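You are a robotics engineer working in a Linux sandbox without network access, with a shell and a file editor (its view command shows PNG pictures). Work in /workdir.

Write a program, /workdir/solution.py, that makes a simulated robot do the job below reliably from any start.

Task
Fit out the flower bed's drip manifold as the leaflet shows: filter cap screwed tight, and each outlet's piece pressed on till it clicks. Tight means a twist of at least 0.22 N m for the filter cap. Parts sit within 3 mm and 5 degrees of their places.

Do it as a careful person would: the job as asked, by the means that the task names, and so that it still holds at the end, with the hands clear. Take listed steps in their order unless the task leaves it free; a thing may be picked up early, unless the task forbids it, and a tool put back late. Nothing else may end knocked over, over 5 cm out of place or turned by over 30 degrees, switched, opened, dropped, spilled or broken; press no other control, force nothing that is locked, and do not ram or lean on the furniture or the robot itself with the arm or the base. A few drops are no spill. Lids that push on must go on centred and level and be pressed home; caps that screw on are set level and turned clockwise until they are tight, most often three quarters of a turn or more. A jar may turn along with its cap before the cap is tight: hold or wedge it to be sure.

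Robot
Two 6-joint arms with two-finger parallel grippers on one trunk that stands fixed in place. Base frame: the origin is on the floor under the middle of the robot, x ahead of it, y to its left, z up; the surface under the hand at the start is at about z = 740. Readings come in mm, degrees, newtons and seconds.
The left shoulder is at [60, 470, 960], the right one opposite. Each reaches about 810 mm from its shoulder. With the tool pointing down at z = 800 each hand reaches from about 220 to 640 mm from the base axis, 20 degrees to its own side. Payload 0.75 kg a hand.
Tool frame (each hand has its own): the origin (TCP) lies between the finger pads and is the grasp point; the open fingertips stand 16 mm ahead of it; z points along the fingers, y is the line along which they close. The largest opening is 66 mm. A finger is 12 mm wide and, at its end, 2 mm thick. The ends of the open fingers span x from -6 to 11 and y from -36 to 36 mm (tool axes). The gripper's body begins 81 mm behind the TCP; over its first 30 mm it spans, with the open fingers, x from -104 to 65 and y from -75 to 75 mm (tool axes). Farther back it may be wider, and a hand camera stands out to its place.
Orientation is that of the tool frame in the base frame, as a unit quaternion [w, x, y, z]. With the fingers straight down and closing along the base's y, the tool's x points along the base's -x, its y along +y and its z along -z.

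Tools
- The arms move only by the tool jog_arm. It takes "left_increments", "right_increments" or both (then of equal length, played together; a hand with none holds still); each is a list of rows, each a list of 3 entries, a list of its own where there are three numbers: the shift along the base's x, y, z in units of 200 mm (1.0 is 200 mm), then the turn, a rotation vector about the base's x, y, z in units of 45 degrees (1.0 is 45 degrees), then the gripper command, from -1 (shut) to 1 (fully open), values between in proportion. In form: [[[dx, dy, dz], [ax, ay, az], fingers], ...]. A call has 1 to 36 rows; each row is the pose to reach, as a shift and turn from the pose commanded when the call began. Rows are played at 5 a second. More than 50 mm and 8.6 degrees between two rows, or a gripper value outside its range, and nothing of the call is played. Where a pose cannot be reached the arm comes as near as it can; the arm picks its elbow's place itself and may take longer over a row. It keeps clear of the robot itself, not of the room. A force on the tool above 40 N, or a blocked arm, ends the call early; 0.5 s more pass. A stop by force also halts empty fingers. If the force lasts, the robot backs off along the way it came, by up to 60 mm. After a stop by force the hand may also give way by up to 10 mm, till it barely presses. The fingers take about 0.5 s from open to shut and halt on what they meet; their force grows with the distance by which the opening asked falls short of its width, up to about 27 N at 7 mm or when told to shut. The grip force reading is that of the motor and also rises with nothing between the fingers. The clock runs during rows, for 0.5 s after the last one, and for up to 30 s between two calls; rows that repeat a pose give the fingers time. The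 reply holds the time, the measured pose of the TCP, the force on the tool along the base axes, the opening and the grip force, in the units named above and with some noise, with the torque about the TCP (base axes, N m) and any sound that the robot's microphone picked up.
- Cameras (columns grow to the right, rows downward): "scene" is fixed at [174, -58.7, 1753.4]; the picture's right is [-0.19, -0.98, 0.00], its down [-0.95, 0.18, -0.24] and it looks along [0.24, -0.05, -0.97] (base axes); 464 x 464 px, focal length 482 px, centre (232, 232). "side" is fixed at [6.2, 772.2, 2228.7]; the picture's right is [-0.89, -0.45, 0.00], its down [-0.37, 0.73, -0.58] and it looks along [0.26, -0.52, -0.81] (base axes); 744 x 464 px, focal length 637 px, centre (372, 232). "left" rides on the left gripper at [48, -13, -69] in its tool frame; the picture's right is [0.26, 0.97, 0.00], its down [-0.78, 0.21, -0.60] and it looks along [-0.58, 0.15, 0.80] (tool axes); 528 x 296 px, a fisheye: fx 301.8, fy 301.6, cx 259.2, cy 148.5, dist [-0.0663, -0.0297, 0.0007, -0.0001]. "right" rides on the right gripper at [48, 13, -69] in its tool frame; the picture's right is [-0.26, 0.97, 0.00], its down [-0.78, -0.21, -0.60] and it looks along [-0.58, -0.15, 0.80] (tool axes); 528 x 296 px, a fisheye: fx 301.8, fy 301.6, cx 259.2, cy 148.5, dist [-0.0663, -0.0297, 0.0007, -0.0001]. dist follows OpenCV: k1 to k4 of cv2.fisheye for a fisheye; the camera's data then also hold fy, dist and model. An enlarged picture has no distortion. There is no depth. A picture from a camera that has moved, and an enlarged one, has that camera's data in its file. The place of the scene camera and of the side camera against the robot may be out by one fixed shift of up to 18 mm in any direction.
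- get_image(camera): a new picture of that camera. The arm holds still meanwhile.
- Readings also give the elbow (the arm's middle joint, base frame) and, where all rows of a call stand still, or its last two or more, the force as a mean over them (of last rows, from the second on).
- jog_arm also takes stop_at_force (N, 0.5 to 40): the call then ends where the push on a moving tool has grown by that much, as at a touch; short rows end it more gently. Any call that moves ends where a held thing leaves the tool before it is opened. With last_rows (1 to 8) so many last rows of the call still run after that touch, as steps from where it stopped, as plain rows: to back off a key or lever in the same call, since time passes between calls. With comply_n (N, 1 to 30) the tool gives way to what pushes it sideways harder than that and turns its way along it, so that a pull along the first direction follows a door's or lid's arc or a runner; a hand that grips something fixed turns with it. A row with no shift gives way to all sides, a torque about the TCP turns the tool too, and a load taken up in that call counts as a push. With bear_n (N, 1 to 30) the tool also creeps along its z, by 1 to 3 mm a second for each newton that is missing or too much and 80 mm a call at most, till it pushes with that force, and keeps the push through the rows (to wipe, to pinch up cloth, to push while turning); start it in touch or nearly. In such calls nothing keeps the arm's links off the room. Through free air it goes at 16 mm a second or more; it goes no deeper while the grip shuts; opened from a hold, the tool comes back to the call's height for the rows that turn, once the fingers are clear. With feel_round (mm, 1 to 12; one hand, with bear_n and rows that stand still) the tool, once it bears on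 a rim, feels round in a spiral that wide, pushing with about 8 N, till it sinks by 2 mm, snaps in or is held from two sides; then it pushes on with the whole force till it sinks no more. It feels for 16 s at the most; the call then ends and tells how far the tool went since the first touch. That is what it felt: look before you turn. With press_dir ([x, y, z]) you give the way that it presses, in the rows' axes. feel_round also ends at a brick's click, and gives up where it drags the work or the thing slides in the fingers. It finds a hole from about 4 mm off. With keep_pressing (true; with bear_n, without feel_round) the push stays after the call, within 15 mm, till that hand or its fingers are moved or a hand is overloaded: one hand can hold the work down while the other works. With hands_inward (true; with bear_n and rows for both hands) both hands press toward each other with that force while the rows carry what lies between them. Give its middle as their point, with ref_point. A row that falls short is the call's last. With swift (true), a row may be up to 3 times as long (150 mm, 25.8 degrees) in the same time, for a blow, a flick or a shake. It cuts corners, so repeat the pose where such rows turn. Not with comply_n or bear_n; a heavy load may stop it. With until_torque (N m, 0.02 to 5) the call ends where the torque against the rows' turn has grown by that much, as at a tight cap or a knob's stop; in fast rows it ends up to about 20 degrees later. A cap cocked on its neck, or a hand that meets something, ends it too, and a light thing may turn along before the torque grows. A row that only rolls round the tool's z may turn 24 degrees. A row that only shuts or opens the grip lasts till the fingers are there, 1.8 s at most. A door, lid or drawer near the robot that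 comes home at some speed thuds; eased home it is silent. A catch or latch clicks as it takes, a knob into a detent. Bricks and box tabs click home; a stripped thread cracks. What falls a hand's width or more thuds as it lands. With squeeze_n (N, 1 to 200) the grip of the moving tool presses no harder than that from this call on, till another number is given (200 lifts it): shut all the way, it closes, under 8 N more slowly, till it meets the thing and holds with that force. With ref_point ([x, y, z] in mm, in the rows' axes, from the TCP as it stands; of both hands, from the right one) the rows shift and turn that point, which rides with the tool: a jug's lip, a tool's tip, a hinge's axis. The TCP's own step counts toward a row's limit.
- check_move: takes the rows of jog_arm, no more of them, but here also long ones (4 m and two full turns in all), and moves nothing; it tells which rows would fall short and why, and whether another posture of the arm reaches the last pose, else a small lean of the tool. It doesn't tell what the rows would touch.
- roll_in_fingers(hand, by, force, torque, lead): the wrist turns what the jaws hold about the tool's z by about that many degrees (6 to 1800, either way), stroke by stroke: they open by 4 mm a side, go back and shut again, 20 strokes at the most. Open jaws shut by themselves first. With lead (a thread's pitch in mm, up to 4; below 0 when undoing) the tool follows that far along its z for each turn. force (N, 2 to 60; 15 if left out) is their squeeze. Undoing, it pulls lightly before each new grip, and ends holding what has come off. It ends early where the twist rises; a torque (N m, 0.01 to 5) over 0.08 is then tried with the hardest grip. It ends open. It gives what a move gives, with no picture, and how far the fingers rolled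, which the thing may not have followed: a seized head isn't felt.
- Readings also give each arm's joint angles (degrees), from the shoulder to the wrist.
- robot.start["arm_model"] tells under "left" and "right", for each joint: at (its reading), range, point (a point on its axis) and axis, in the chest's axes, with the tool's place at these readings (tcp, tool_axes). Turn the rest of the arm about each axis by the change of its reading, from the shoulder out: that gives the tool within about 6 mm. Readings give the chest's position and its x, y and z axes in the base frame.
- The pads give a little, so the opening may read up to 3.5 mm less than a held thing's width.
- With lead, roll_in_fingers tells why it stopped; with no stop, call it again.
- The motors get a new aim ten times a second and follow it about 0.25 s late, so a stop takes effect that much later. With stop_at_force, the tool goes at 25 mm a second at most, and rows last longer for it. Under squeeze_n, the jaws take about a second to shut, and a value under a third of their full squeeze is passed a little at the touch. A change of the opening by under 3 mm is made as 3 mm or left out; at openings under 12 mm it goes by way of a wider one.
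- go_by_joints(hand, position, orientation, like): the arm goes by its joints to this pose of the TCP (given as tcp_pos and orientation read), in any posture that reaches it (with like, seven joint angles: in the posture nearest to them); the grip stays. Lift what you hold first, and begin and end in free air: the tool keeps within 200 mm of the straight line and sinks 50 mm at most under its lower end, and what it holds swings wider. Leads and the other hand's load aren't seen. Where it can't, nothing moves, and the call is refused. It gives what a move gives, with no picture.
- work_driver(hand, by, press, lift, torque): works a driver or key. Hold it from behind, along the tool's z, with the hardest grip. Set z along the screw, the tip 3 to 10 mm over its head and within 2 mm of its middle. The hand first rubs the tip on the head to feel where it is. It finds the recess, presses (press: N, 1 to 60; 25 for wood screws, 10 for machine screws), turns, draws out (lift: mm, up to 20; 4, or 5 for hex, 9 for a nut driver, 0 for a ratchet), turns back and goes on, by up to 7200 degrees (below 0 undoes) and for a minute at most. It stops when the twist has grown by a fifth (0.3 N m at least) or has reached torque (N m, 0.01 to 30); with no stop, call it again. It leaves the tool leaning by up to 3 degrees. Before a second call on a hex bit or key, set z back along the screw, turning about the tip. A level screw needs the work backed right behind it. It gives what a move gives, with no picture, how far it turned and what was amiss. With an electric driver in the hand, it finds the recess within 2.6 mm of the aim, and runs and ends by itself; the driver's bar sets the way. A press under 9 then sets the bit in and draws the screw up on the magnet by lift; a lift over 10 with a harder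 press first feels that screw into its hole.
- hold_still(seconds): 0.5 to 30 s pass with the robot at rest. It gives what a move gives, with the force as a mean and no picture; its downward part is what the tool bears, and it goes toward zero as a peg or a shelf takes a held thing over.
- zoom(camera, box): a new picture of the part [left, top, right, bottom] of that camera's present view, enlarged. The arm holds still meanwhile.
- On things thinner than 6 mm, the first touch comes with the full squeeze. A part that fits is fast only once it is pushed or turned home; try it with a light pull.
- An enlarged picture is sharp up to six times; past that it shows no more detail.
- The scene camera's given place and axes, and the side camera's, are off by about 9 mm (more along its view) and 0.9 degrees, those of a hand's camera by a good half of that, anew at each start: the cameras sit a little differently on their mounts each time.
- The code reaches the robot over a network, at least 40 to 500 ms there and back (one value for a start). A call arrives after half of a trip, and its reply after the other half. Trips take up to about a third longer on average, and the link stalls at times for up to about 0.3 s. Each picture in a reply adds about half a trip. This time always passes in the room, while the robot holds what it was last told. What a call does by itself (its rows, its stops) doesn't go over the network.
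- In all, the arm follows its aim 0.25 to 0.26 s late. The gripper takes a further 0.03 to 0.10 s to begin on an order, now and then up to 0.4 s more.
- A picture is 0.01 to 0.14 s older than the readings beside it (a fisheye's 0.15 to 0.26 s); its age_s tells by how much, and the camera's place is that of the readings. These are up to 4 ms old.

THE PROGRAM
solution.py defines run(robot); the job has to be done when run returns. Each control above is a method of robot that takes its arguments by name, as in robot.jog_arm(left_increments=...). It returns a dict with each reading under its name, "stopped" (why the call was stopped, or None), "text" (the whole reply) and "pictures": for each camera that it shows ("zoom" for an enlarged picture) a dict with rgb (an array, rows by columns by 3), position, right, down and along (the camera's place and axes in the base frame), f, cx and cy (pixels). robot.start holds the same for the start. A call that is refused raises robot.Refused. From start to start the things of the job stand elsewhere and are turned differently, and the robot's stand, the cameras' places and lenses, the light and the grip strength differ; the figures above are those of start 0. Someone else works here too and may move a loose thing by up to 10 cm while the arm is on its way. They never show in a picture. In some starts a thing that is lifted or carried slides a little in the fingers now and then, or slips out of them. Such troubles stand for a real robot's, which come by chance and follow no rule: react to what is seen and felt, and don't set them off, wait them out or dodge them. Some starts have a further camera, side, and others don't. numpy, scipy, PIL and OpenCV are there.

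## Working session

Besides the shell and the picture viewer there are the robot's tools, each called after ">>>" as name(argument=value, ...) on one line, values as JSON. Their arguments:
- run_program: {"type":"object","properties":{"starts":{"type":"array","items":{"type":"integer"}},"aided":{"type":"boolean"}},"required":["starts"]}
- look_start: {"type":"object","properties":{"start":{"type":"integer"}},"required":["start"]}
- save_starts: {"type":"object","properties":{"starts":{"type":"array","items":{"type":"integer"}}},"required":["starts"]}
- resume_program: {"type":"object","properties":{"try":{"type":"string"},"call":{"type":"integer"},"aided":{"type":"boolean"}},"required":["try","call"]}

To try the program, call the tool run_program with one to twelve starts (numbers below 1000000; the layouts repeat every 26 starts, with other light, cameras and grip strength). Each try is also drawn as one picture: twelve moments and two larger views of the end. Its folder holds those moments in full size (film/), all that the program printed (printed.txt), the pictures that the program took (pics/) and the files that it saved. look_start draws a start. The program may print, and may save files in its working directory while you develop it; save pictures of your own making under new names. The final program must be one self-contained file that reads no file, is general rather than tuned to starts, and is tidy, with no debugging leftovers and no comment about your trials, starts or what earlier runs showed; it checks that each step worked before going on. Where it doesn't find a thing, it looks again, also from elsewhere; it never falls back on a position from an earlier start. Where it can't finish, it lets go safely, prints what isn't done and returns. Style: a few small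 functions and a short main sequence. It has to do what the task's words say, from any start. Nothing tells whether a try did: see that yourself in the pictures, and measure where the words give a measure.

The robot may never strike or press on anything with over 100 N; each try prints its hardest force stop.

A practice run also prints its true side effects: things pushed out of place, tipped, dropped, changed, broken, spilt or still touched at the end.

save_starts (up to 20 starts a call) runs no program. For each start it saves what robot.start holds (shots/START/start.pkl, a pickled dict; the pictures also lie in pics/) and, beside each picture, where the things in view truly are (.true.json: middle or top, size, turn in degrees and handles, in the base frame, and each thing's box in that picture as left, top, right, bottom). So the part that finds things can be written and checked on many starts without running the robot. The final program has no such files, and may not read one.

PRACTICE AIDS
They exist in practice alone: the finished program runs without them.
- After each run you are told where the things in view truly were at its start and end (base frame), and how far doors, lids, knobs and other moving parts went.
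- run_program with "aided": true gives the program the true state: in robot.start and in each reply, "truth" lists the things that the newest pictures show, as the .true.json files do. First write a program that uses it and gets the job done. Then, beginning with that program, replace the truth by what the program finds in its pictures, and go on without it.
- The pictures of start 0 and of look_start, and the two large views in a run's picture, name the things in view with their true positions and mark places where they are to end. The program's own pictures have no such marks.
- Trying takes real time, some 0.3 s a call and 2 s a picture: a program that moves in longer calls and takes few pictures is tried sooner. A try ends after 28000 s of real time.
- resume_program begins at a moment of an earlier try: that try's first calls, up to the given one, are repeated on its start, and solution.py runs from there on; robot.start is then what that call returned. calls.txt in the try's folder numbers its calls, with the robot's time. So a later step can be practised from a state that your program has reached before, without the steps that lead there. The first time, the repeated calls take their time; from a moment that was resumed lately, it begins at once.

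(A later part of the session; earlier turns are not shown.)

```bash
cd /workdir && ls -la . src dev && wc -l src/*
```

```text
.:
total 56
drwxr-xr-x  9 agent agent 4096 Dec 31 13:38 .
drwxr-xr-x 22 root  root  4096 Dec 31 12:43 ..
-rw-r--r--  1 agent agent  394 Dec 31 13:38 build.py
drwxr-xr-x  2 agent agent 4096 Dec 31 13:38 dev
-rw-r--r--  1 agent agent  733 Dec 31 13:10 mont.py
drwxr-xr-x  2 agent agent 4096 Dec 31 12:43 pics
drwxr-xr-x  8 agent agent 4096 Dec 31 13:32 runs
drwxr-xr-x 28 agent agent 4096 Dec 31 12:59 shots
-rw-r--r--  1 agent agent 5456 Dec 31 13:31 solution.py
drwxr-xr-x  2 agent agent 4096 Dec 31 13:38 src
drwxr-xr-x  3 agent agent 4096 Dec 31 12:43 start0
drwxr-xr-x  2 agent agent 4096 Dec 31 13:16 v

dev:
total 32
drwxr-xr-x 2 agent agent 4096 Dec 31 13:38 .
drwxr-xr-x 9 agent agent 4096 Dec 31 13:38 ..
-rw-r--r-- 1 agent agent 1291 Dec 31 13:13 base0.py
-rw-r--r-- 1 agent agent 1600 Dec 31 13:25 cam.py
-rw-r--r-- 1 agent agent 2528 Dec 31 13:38 dbg.py
-rw-r--r-- 1 agent agent  457 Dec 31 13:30 mounts5.pkl
-rw-r--r-- 1 agent agent 3447 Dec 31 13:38 off.py
-rw-r--r-- 1 agent agent 3962 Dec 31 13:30 poses6.pkl

src:
total 68
drwxr-xr-x 2 agent agent  4096 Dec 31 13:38 .
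drwxr-xr-x 9 agent agent  4096 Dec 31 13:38 ..
-rw-r--r-- 1 agent agent  1408 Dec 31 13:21 10_geom.py
-rw-r--r-- 1 agent agent  4164 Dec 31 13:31 20_shapes.py
-rw-r--r-- 1 agent agent  2683 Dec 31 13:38 30_things.py
-rw-r--r-- 1 agent agent  7686 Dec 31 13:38 40_view.py
-rw-r--r-- 1 agent agent  2530 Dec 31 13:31 50_kin.py
-rw-r--r-- 1 agent agent  2437 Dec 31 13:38 55_clear.py
-rw-r--r-- 1 agent agent  9466 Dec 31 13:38 60_arm.py
-rw-r--r-- 1 agent agent 12960 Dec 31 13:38 70_bench.py
   58 src/10_geom.py
   86 src/20_shapes.py
   51 src/30_things.py
  150 src/40_view.py
   45 src/50_kin.py
   54 src/55_clear.py
  178 src/60_arm.py
  224 src/70_bench.py
  846 total
```

```bash
cd /workdir && cat src/10_geom.py src/20_shapes.py src/30_things.py
```

```text
"""Fits out the drip manifold: screen, sealing ring, filter cap, then the six outlets."""
from dataclasses import dataclass, field
from itertools import product

import cv2
import numpy as np
from scipy import ndimage
from scipy.optimize import least_squares
from scipy.spatial.transform import Rotation

# ---------------------------------------------------------------- geometry (mm, degrees)
X, Y, Z = np.eye(3)
TABLE = 740.0
norm, inv = np.linalg.norm, np.linalg.inv


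def unit(v):
    return v / np.maximum(norm(v, axis=-1, keepdims=True), 1e-9)


def turn(vector):
    return Rotation.from_rotvec(vector, degrees=True).as_matrix()


def turn_of(matrix):
    return Rotation.from_matrix(matrix).as_rotvec(degrees=True)


def frame(rotation=np.eye(3), origin=(0, 0, 0)):
    pose = np.eye(4)
    pose[:3, :3], pose[:3, 3] = rotation, origin
    return pose


def shift(vector):
    return frame(origin=vector)


def spin(vector, about=np.zeros(3)):
    return shift(about) @ frame(turn(vector)) @ shift(-about)


def apply(pose, points):
    return np.asarray(points, float) @ pose[:3, :3].T + pose[:3, 3]


def heading(v):
    return np.degrees(np.arctan2(v[1], v[0]))


def swing(a, b):
    """The shortest turn that takes direction a to direction b."""
    axis = np.cross(a, b)
    return unit(axis) * np.degrees(np.arctan2(norm(axis), a @ b))


def wrap(angle):
    return (angle + 180) % 360 - 180


# ---------------------------------------------------------------- shapes of the things
TONES = ("dark", "brass", "grey", "label", "white", "red", "green", "blue", "orange")


@dataclass
class Shape:
    """Edge samples (point, tangent, both face normals, tone) and the solids that may hide them."""
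    edges: np.ndarray
    solids: list = field(default_factory=list)

    def __add__(self, other):
        return Shape(np.vstack([self.edges, other.edges]), self.solids + other.solids)

    def at(self, pose):
        edges = self.edges.copy()
        edges[:, :12] = (edges[:, :12].reshape(-1, 4, 3) @ pose[:3, :3].T).reshape(-1, 12)
        edges[:, :3] += pose[:3, 3]
        return Shape(edges, [(profile, bore, pose @ own) for profile, bore, own in self.solids])

    def hides(self, points, eye):
        rays = points[:, None] + unit(eye - points)[:, None] * np.geomspace(1, 130, 36)[:, None]
        hidden = np.zeros(len(points), bool)
        for profile, bore, pose in self.solids:
            x, y, z = np.moveaxis(apply(inv(pose), rays), -1, 0)
            radius = np.interp(z, profile[:, 1], profile[:, 0], left=0, right=0)
            hidden |= ((np.hypot(x, y) < radius - 0.15) & (np.hypot(x, y) >= 1.01 * bore)).any(1)
        return hidden

    def outline(self, eye):
        """The silhouette seen from eye: points, outward normals and the tone inside."""
        sight = eye - self.edges[:, :3]
        e = self.edges[(sight * self.edges[:, 6:9]).sum(1) * (sight * self.edges[:, 9:12]).sum(1) < 0]
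        e = e[~self.hides(e[:, :3], eye)]
        out = unit(np.cross(e[:, 3:6], eye - e[:, :3]))
        out *= np.sign((out * (e[:, 6:9] + e[:, 9:12])).sum(1, keepdims=True))
        return e[:, :3], out, e[:, 12].astype(int)


def edge_rows(tone, *vectors):
    rows = np.concatenate(np.broadcast_arrays(*vectors), -1).reshape(-1, 12)
    return np.c_[rows, np.full(len(rows), TONES.index(tone))]


def lathe(tone, profile, step=1.0, bore=0):
    """A solid of revolution about z; the profile lists (radius, height) from the bottom up."""
    profile = np.array(profile, float)
    closed = np.vstack([[0, profile[0, 1]], profile, [0, profile[-1, 1]]])
    faces = unit(np.diff(closed, axis=0))[:, ::-1] * [1, -1]

    def around(rz, angles):
        return np.c_[rz[0] * np.cos(angles), rz[0] * np.sin(angles), np.full(len(angles), rz[1])]

    rows = []
    rims = [((bore, profile[0, 1]), (-1, 0), (0, -1)), ((bore, profile[-1, 1]), (0, 1), (-1, 0))]
    for corner, below, above in [*zip(profile, faces, faces[1:]), *rims]:
        if below[0] * above[1] - below[1] * above[0] > 0:
            a = np.linspace(0, 2 * np.pi, int(2 * np.pi * corner[0] / step), endpoint=False)
            rows.append(edge_rows(tone, around(corner, a), around((1, 0), a + np.pi / 2),
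                                  around(below, a), around(above, a)))
    a, half = np.radians(np.arange(0, 360, 6)), np.radians(3)
    for low, high, face in zip(profile, profile[1:], faces[1:]):
        count = int(norm(high - low) / step + 0.7) * (high[1] > low[1])
        rows += [edge_rows(tone, around(low + (high - low) * (i + 0.5) / count, a), around(high - low, a),
                           around(face, a - half), around(face, a + half)) for i in range(count)]
    return Shape(np.vstack(rows), [(profile, bore, frame())])


def box(xs, ys, zs):
    return np.array(list(product(xs, ys, zs)), float)


def block(tone, corners, step):
    """A six-sided solid from its eight corners, ordered as box() gives them."""
    rows, middle = [], corners.mean(0)
    for axis, i, j in product(range(3), (0, 1), (0, 1)):
        c = np.moveaxis(corners.reshape(2, 2, 2, 3), axis, 0)
        (start, end), normals = c[:, i, j], []
        for side in (c[0, 1 - i, j], c[0, i, 1 - j]):
            normal = unit(np.cross(end - start, side - start))
            normals.append(normal * np.sign(normal @ (start - middle)))
        count = int(norm(end - start) / step + 0.7)
        places = (np.arange(count)[:, None] + 0.5) / max(count, 1)
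        rows.append(edge_rows(tone, start + places * (end - start), end - start, *normals))
    return Shape(np.vstack(rows))


@dataclass(eq=False)
class Kind:
    """A sort of part; z runs from its open end to its top, and it is gripped at the height `waist`."""
    name: str
    tone: str
    shape: Shape
    radius: float
    length: float
    waist: float
    width: float
    squeeze: float = 200


def dripper(tone):
    body = lathe(tone, [(9, 0), (9, 10.5), (11, 12.2), (11, 21.2), (9.2, 23.4)], 0.5)
    return Kind(tone + " dripper", tone, body + lathe("dark", [(3, 23.4), (3, 28), (2, 30.4)], 0.5), 11, 30, 17, 22)


def screen_shape():
    ends = lathe("blue", [(10, 0), (11, 1), (11, 7)], 0.6) + lathe("blue", [(11, 55), (11, 61), (10, 62)], 0.6)
    return Shape(ends.edges, ends.solids + lathe("blue", [(10.8, 7), (10.8, 55)], 20).solids)


RED_DRIPPER, GREEN_DRIPPER = dripper("red"), dripper("green")
SPRAYER = Kind("sprayer", "blue", lathe("blue", [(8.7, 0), (8.7, 22), (3.8, 28)], 0.5)
               + lathe("dark", [(3, 28), (3, 40)]) + lathe("blue", [(3, 40), (11, 45.4), (10.4, 47)], 0.5),
               11, 47, 17, 17.4)
BUBBLER = Kind("bubbler", "orange", lathe("orange", [(9, 0), (9, 10.4), (12.3, 16), (12.3, 30), (8.4, 34)], 0.5),
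               12.3, 34, 22, 24.5)
STOPPER = Kind("stopper", "white", lathe("white", [(9, 0), (9, 16), (7.5, 18)], 0.5), 9, 18, 12, 18)
SCREEN = Kind("filter screen", "blue", screen_shape(), 11, 62, 53, 22)
RING = Kind("sealing ring", "red", lathe("red", [(24, 0), (24, 8)], bore=18), 24, 8, 8, 48, squeeze=6)
CAP = Kind("filter cap", "grey", lathe("grey", [(23.5, 0), (23.5, 42.2), (19.3, 45)]), 23.5, 45, 32, 47)
OUTLET_PIECES = (RED_DRIPPER, SPRAYER, GREEN_DRIPPER, BUBBLER, RED_DRIPPER, STOPPER)
KINDS = (SCREEN, RING, CAP, RED_DRIPPER, SPRAYER, GREEN_DRIPPER, BUBBLER, STOPPER)

# The manifold's frame lies under the middle of its slab, with x from the filter to outlet 6.
FILTER_X, SHOULDER_Z, NECK_Z, BOSS_Z, BARB = -108, 60, 82, 60, 9
OUTLET_X = -50 + 36 * np.arange(6)
SLAB = box((-164.5, 164.5), (-54.5, 54.5), (0.5, 21.5))
OUTLET = lathe("dark", [(8.9, 46), (8.9, 60)], 2) + lathe("brass", [(3.45, 60), (3.45, 66.9), (2.35, 69)], 0.7)
MANIFOLD = sum((OUTLET.at(shift(x * X)) for x in OUTLET_X),
               block("grey", SLAB, 4) + block("label", box((-70, 150), (-55, -31), (22, 22.1)), 3)
               + lathe("dark", [(12.7, 0), (12.7, 233), (10.7, 236)], 3).at(frame(turn(90 * Y), (-84, 0, 40.2)))
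               + lathe("dark", [(23.9, 22), (23.9, 60), (17, 60), (17, 80.5), (15.5, 82)], 1.5).at(shift(FILTER_X * X)))

# The leaflet's frame lies at the middle of its lower edge, with x pointing away from the robot.
LEAFLET_FACE = frame(turn(-65 * Y))
LEAFLET_SHEET = apply(LEAFLET_FACE, box((0, 292), (-210, 210), (-2, 0)))
```

```bash
cd /workdir && cat src/40_view.py src/50_kin.py src/55_clear.py
```

```text
# ---------------------------------------------------------------- fitting shapes to pictures
def ramp(value, zero, one):
    return np.clip((value - zero) / (one - zero), 0, 1)


def wood_colour(rgb):
    """The table's log colour in a picture: the camera's reference for cast and brightness."""
    colour = np.log(cv2.GaussianBlur(rgb.astype(np.float32), (0, 0), 1) + 8)
    rg, gb = colour[..., 0] - colour[..., 1], colour[..., 1] - colour[..., 2]
    return np.median(colour[(rg > 0.03) & (rg < 0.4) & (gb > 0.18) & (gb < 0.6) & (colour[..., 1] > 4.1)], 0)


class View:
    """A picture, its camera, and how much each pixel looks like each tone."""

    def __init__(self, picture, wood, pose=None):
        axes = np.c_[picture["right"], picture["down"], picture["along"]]
        self.pose = frame(turn(turn_of(axes)), picture["position"]) if pose is None else pose
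        self.focal, self.centre = picture["f"], np.array([picture["cx"], picture["cy"]]) - 0.5
        self.rgb = cv2.GaussianBlur(picture["rgb"].astype(np.float32), (0, 0), 0.7)
        self.size = np.array(self.rgb.shape[1::-1])
        self.free = np.ones(self.rgb.shape[:2], np.uint8)
        r, g, b = np.moveaxis(np.log(self.rgb + 8) - wood, -1, 0)
        grey = ramp(b - r, 0.08, 0.4) * ramp(b - r, 1.0, 0.75) * ramp(g - r, 0.55, 0.35)
        self.timber = (ramp(np.hypot(r - g, g - b), 0.25, 0.12) * ramp(g, -1.0, -0.7)).astype(np.float32)
        self.tones = np.stack([
            ramp(np.maximum(r + 0.15, g), -0.15, -0.95),
            ramp(g - b, 0.1, 0.6) * ramp(r - g, -0.3, -0.1),
            grey * ramp(g, -1.1, -0.8),
            grey * ramp(g, -0.3, 0.45) * 2,
            grey * ramp(g, -0.35, 0.2),
            ramp(r - g, 0.12, 0.5) * ramp(r - 2 * g + b, 0.05, 0.35),
            ramp(g - r, 0.25, 0.65) * ramp(g - b, -0.2, 0.0),
            ramp(b - r, 0.65, 1.15) * ramp(b - g, 0.35, 0.5),
            ramp(r - b, 0.2, 0.7) * ramp(r - g, 0.1, 0.25) * ramp(g - b, 0.05, 0.25),
        ]).astype(np.float32)

    def project(self, points):
        local = apply(inv(self.pose), points)
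        return self.centre + self.focal * local[..., :2] / np.maximum(local[..., 2:], 1)

    def ground(self, pixels, height):
        """Where the lines of sight through pixels meet a level plane."""
        flat = (np.asarray(pixels, float) - self.centre) / self.focal
        rays = flat @ self.pose[:3, :2].T + self.pose[:3, 2]
        return self.pose[:3, 3] + rays * (height - self.pose[2, 3]) / np.minimum(rays[..., 2:], -1e-3)

    def shows(self, pixels):
        u, v = np.clip(pixels, 0, self.size - 1).astype(int).T
        return ((pixels > 3) & (pixels < self.size - 4)).all(-1) & (self.free[v, u] > 0)

    def cover(self, points, margin=3):
        """Leaves out what lies behind the convex body with these corners."""
        hull = cv2.convexHull(np.clip(self.project(points), -9000, 9000).astype(np.int32))
        cv2.fillConvexPoly(self.free, hull, 0)
        cv2.polylines(self.free, [hull], True, 0, 2 * margin)


def sample(image, pixels):
    return cv2.remap(image, pixels.astype(np.float32), None, cv2.INTER_LINEAR, borderMode=cv2.BORDER_REPLICATE)


def edge_strength(view, pixels, normals, tones, offsets):
    """Along each normal, how clearly the picture steps out of the wanted tone (offsets 0.5 px apart)."""
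    line = pixels[:, None] + normals[:, None] * offsets[:, None]
    aside = normals[:, None, ::-1] * [1.2, -1.2]
    rgb = sum(sample(view.rgb, line + k * aside) for k in (-1, 0, 1)) / 3
    tone = np.zeros(line.shape[:2], np.float32)
    for t in set(tones):
        tone[tones == t] = sample(view.tones[t], line[tones == t])
    drop = ndimage.correlate1d(tone, np.r_[1, 1, 1, 1, 0, 0, 0, -1, -1, -1, -1] / 4, mode="nearest")
    slope = norm(np.gradient(rgb, axis=1), axis=-1)
    crest = slope / np.maximum(ndimage.maximum_filter1d(slope, 13), 2.5)
    return ramp(drop, 0.08, 0.3) * crest ** 2


def nudged(pivot, change):
    return pivot @ frame(turn(change[3:]), change[:3]) @ inv(pivot)


def edge_terms(view, shape, pose, pivot, spread, reach):
    """Edge strengths across the visible outline, and how far each point moves per unit of spread."""
    points, out, tones = shape.outline(apply(inv(pose), view.pose[:3, 3]))
    points, out = apply(pose, points), out @ pose[:3, :3].T
    seen = view.shows(view.project(points))
    if seen.sum() < 12:
        return None
    points, out, tones = points[seen], out[seen], tones[seen]
    pixels = view.project(points)
    tangents = unit(view.project(points + 0.1 * np.cross(out, unit(points - view.pose[:3, 3]))) - pixels)
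    normals = tangents[:, ::-1] * [1, -1]
    normals *= np.sign((normals * (view.project(points + 0.1 * out) - pixels)).sum(1, keepdims=True))
    moves = np.stack([((view.project(apply(nudged(pivot, d), points)) - pixels) * normals).sum(1) * 100
                      for d in np.diag(spread) / 100], 1)
    reach = np.ceil(np.clip(reach * np.percentile(norm(moves, axis=1), 80), 7, 110))
    offsets = np.arange(-reach, reach + 0.1, 0.5)
    return edge_strength(view, pixels, normals, tones, offsets), offsets, moves, pixels, tones


def search_step(strength, offsets, moves, width):
    """The change that lays most of the outline on edges, by an ever finer random search."""
    random, rows = np.random.default_rng(0), np.arange(0, len(moves), len(moves) // 220 + 1)
    scale, best = np.median(norm(moves, axis=1)), np.zeros((1, 6))
    for count, keep in ((2500, 40), (1600, 20), (1200, 10), (800, 5), (500, 1)):
        blur = max(0.16 * width * scale, 0.7) * 2
        soft = ndimage.gaussian_filter1d(ndimage.maximum_filter1d(strength[rows], int(2 * blur) | 1), blur * 0.7)
        tries = np.vstack([best, np.resize(best, (count, 6)) + random.normal(0, width, (count, 6))])
        index = np.clip((tries @ moves[rows].T - offsets[0]) * 2 + 0.5, 0, len(offsets) - 1).astype(int)
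        score = soft[np.arange(len(rows)), index].mean(1) - 0.002 * (tries ** 2).sum(1)
        best, width = tries[np.argsort(-score)[:keep]], width * 0.5
    return best[0]


def polish_step(strength, offsets, moves, total):
    """The least-squares change towards the nearest edges, and how well each point is then borne out."""
    change = np.zeros(6)
    for width in (3.0, 2.0, 1.5, 1.2, 1.2):
        near = strength * np.exp(-0.5 * ((offsets - (moves @ change)[:, None]) / width) ** 2)
        peak = strength ** 2 * (abs(offsets - offsets[near.argmax(1)][:, None]) < 1.6) + 1e-9
        found = (peak * offsets).sum(1) / peak.sum(1)
        weight = near.max(1) / (1 + ((found - moves @ change) / (0.6 * width)) ** 2) / 4
        change = np.linalg.solve(moves.T * weight @ moves + np.eye(6), moves.T @ (weight * found) - total)
    return change, near.max(1)


@dataclass
class Fit:
    pose: np.ndarray
    share: float = 0.0
    count: float = 0.0


def fit(view, shape, guess, spread, pivot=None):
    """Fits a shape's outline. Spread is the doubt in shift and turn along the pivot's axes."""
    pivot, spread, total = guess if pivot is None else pivot, np.array(spread, float), np.zeros(6)
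    for width in (1.0, 0.3, 0, 0):
        move = nudged(pivot, total * spread)
        terms = edge_terms(view, shape, move @ guess, move @ pivot, spread, 3 * width)
        if terms is None:
            return Fit(guess)
        if width:
            total += search_step(*terms[:3], width)
        else:
            change, support = polish_step(*terms[:3], total)
            total += change
    result = Fit(nudged(pivot, total * spread) @ guess, support.mean(), support.sum())
    DBG_FIT(view, shape, guess, result, terms, support, total * spread)
    return result


# ---------------------------------------------------------------- arm kinematics
def about(axis, angles):
    return turn(np.multiply.outer(angles, axis))


class Chain:
    """Waist, shoulder, elbow and a three-axis wrist; every method takes stacks of poses or angles."""

    def __init__(self, model, chest):
        points = np.array(model["point"] + [model["tcp"]]) + chest
        self.shoulder, upper = points[1], points[3] - points[1]
        self.upper, self.fore, self.tool = norm(upper), norm(points[5] - points[3]), norm(points[7] - points[5])
        self.sense = np.sign(model["axis"][0][2]) ** np.array([1, 0, 0, 1, 0, 1])
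        ahead = about(Z, model["at"][0] * self.sense[0]) @ X
        self.crook = np.degrees(np.arctan2(upper @ ahead, upper[2])) - model["at"][1]
        self.limits = np.delete(model["range"], 2, 0).T

    def links(self, angles):
        """The elbow's place, the wrist's place and the forearm's axes."""
        q = (angles * self.sense).T
        elbow = self.shoulder + about(Z, q[0]) @ about(Y, q[1] + self.crook) @ Z * self.upper
        forearm = about(Z, q[0]) @ about(Y, q[1] + q[2])
        return elbow, elbow + forearm @ Z * self.fore, forearm

    def pose(self, angles):
        q, (_, wrist, forearm) = (angles * self.sense).T, self.links(angles)
        pose = np.zeros(wrist.shape[:-1] + (4, 4)) + np.eye(4)
        pose[..., :3, :3] = forearm @ about(Z, q[3]) @ about(Y, q[4]) @ about(Z, q[5])
        pose[..., :3, 3] = wrist + pose[..., :3, 2] * self.tool
        return pose

    def angles(self, pose):
        """The joint angles for a pose, elbow up and wrist bent down; NaN where it is out of reach."""
        x, y, z = (pose[..., :3, 3] - self.tool * pose[..., :3, 2] - self.shoulder).T
        cosine = (x * x + y * y + z * z - self.upper ** 2 - self.fore ** 2) / (2 * self.upper * self.fore)
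        bend = np.arccos(np.clip(cosine, -1, 1))
        lean = np.arctan2(np.hypot(x, y), z) - np.arctan2(np.sin(bend), self.upper / self.fore + np.cos(bend))
        waist, lean, bend = np.degrees([np.arctan2(y, x), lean, bend])
        w = np.swapaxes(about(Z, waist) @ about(Y, lean + bend), -1, -2) @ pose[..., :3, :3]
        wrist = np.degrees([np.arctan2(w[..., 1, 2], w[..., 0, 2]), np.arccos(np.clip(w[..., 2, 2], -1, 1)),
                            np.arctan2(w[..., 2, 1], -w[..., 2, 0])])
        angles = np.stack([waist, lean - self.crook, bend + self.crook, *wrist], -1) * self.sense
        return np.where((cosine < 1)[..., None], angles, np.nan)


# ---------------------------------------------------------------- keeping clear of things
FINGER_TIP = np.array([(x, y, z) for i, j in product((0, 1), repeat=2) for x, y, z in (
    ((-0.4, 9.5)[i], (0, 2.1)[j], 16), ((-12, 15.9)[i], (3.3, 16.2)[j], -16))])
FINGER_ROOT = np.vstack([box((-25, 21), (4, 25), [-34]), box((-31, 31), (5, 27), (-48, -58))])


def grid(xs, ys, zs, step):
    return box(*(np.linspace(a, b, int((b - a) / step) + 2) for a, b in (xs, ys, zs)))


def both_fingers(points, opening):
    return [(points + Y * opening / 2) * (1, side, 1) for side in (1, -1)]


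FINGER_POINTS = np.vstack([
    box(np.linspace(np.interp(z, (-45, -16, 16), (-32, -14, -0.4)), np.interp(z, (-52, -38, 16), (31, 22, 9.5)), 4),
        (np.interp(z, (-34, 16), (5, 0)), np.interp(z, (-40, 16), (27, 2.1))), [z])
    for z in (16, 9, 1, -8, -18, -29, -41, -53)])
HAND_POINTS = np.vstack([
    grid((-22, 26), (-75, 75), (-105, -76), 26), grid((-108, -40), (-22, 22), (-122, -83), 24),
    grid((42, 66), (-24, 24), (-88, -66), 25), grid((-30, 32), (-32, 32), (-230, -110), 45)])


@dataclass
class Obstacle:
    """A box (three half sizes) or a cylinder (radius and half length) around a pose."""
    pose: np.ndarray
    half: tuple

    def distance(self, points):
        local = abs(apply(inv(self.pose), points))
        if len(self.half) == 2:
            local = np.stack([np.hypot(local[..., 0], local[..., 1]), local[..., 2]], -1)
        beyond = local - self.half
        return norm(np.maximum(beyond, 0), axis=-1) + np.minimum(beyond.max(-1), 0)


def room(poses, points, obstacles, table=True):
    """For each pose, the least distance of the points that ride with it from the obstacles."""
    placed = np.einsum("nij,pj->npi", poses[:, :3, :3], points) + poses[:, None, :3, 3]
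    least = placed[..., 2].min(1) - TABLE if table else np.full(len(poses), 999.0)
    reach = norm(points, axis=1).max() + 60
    for obstacle in obstacles:
        near = obstacle.distance(poses[:, :3, 3]) < reach
        least[near] = np.minimum(least[near], obstacle.distance(placed[near]).min(1))
    return least


def hand_room(poses, opening, obstacles):
    """The hand's clearance; its body wants 5 mm more than the fingers, which may go down to the table."""
    fingers = np.vstack(both_fingers(FINGER_POINTS, opening))
    return np.minimum(room(poses, HAND_POINTS, obstacles) - 5, room(poses, fingers, obstacles, table=False))
```

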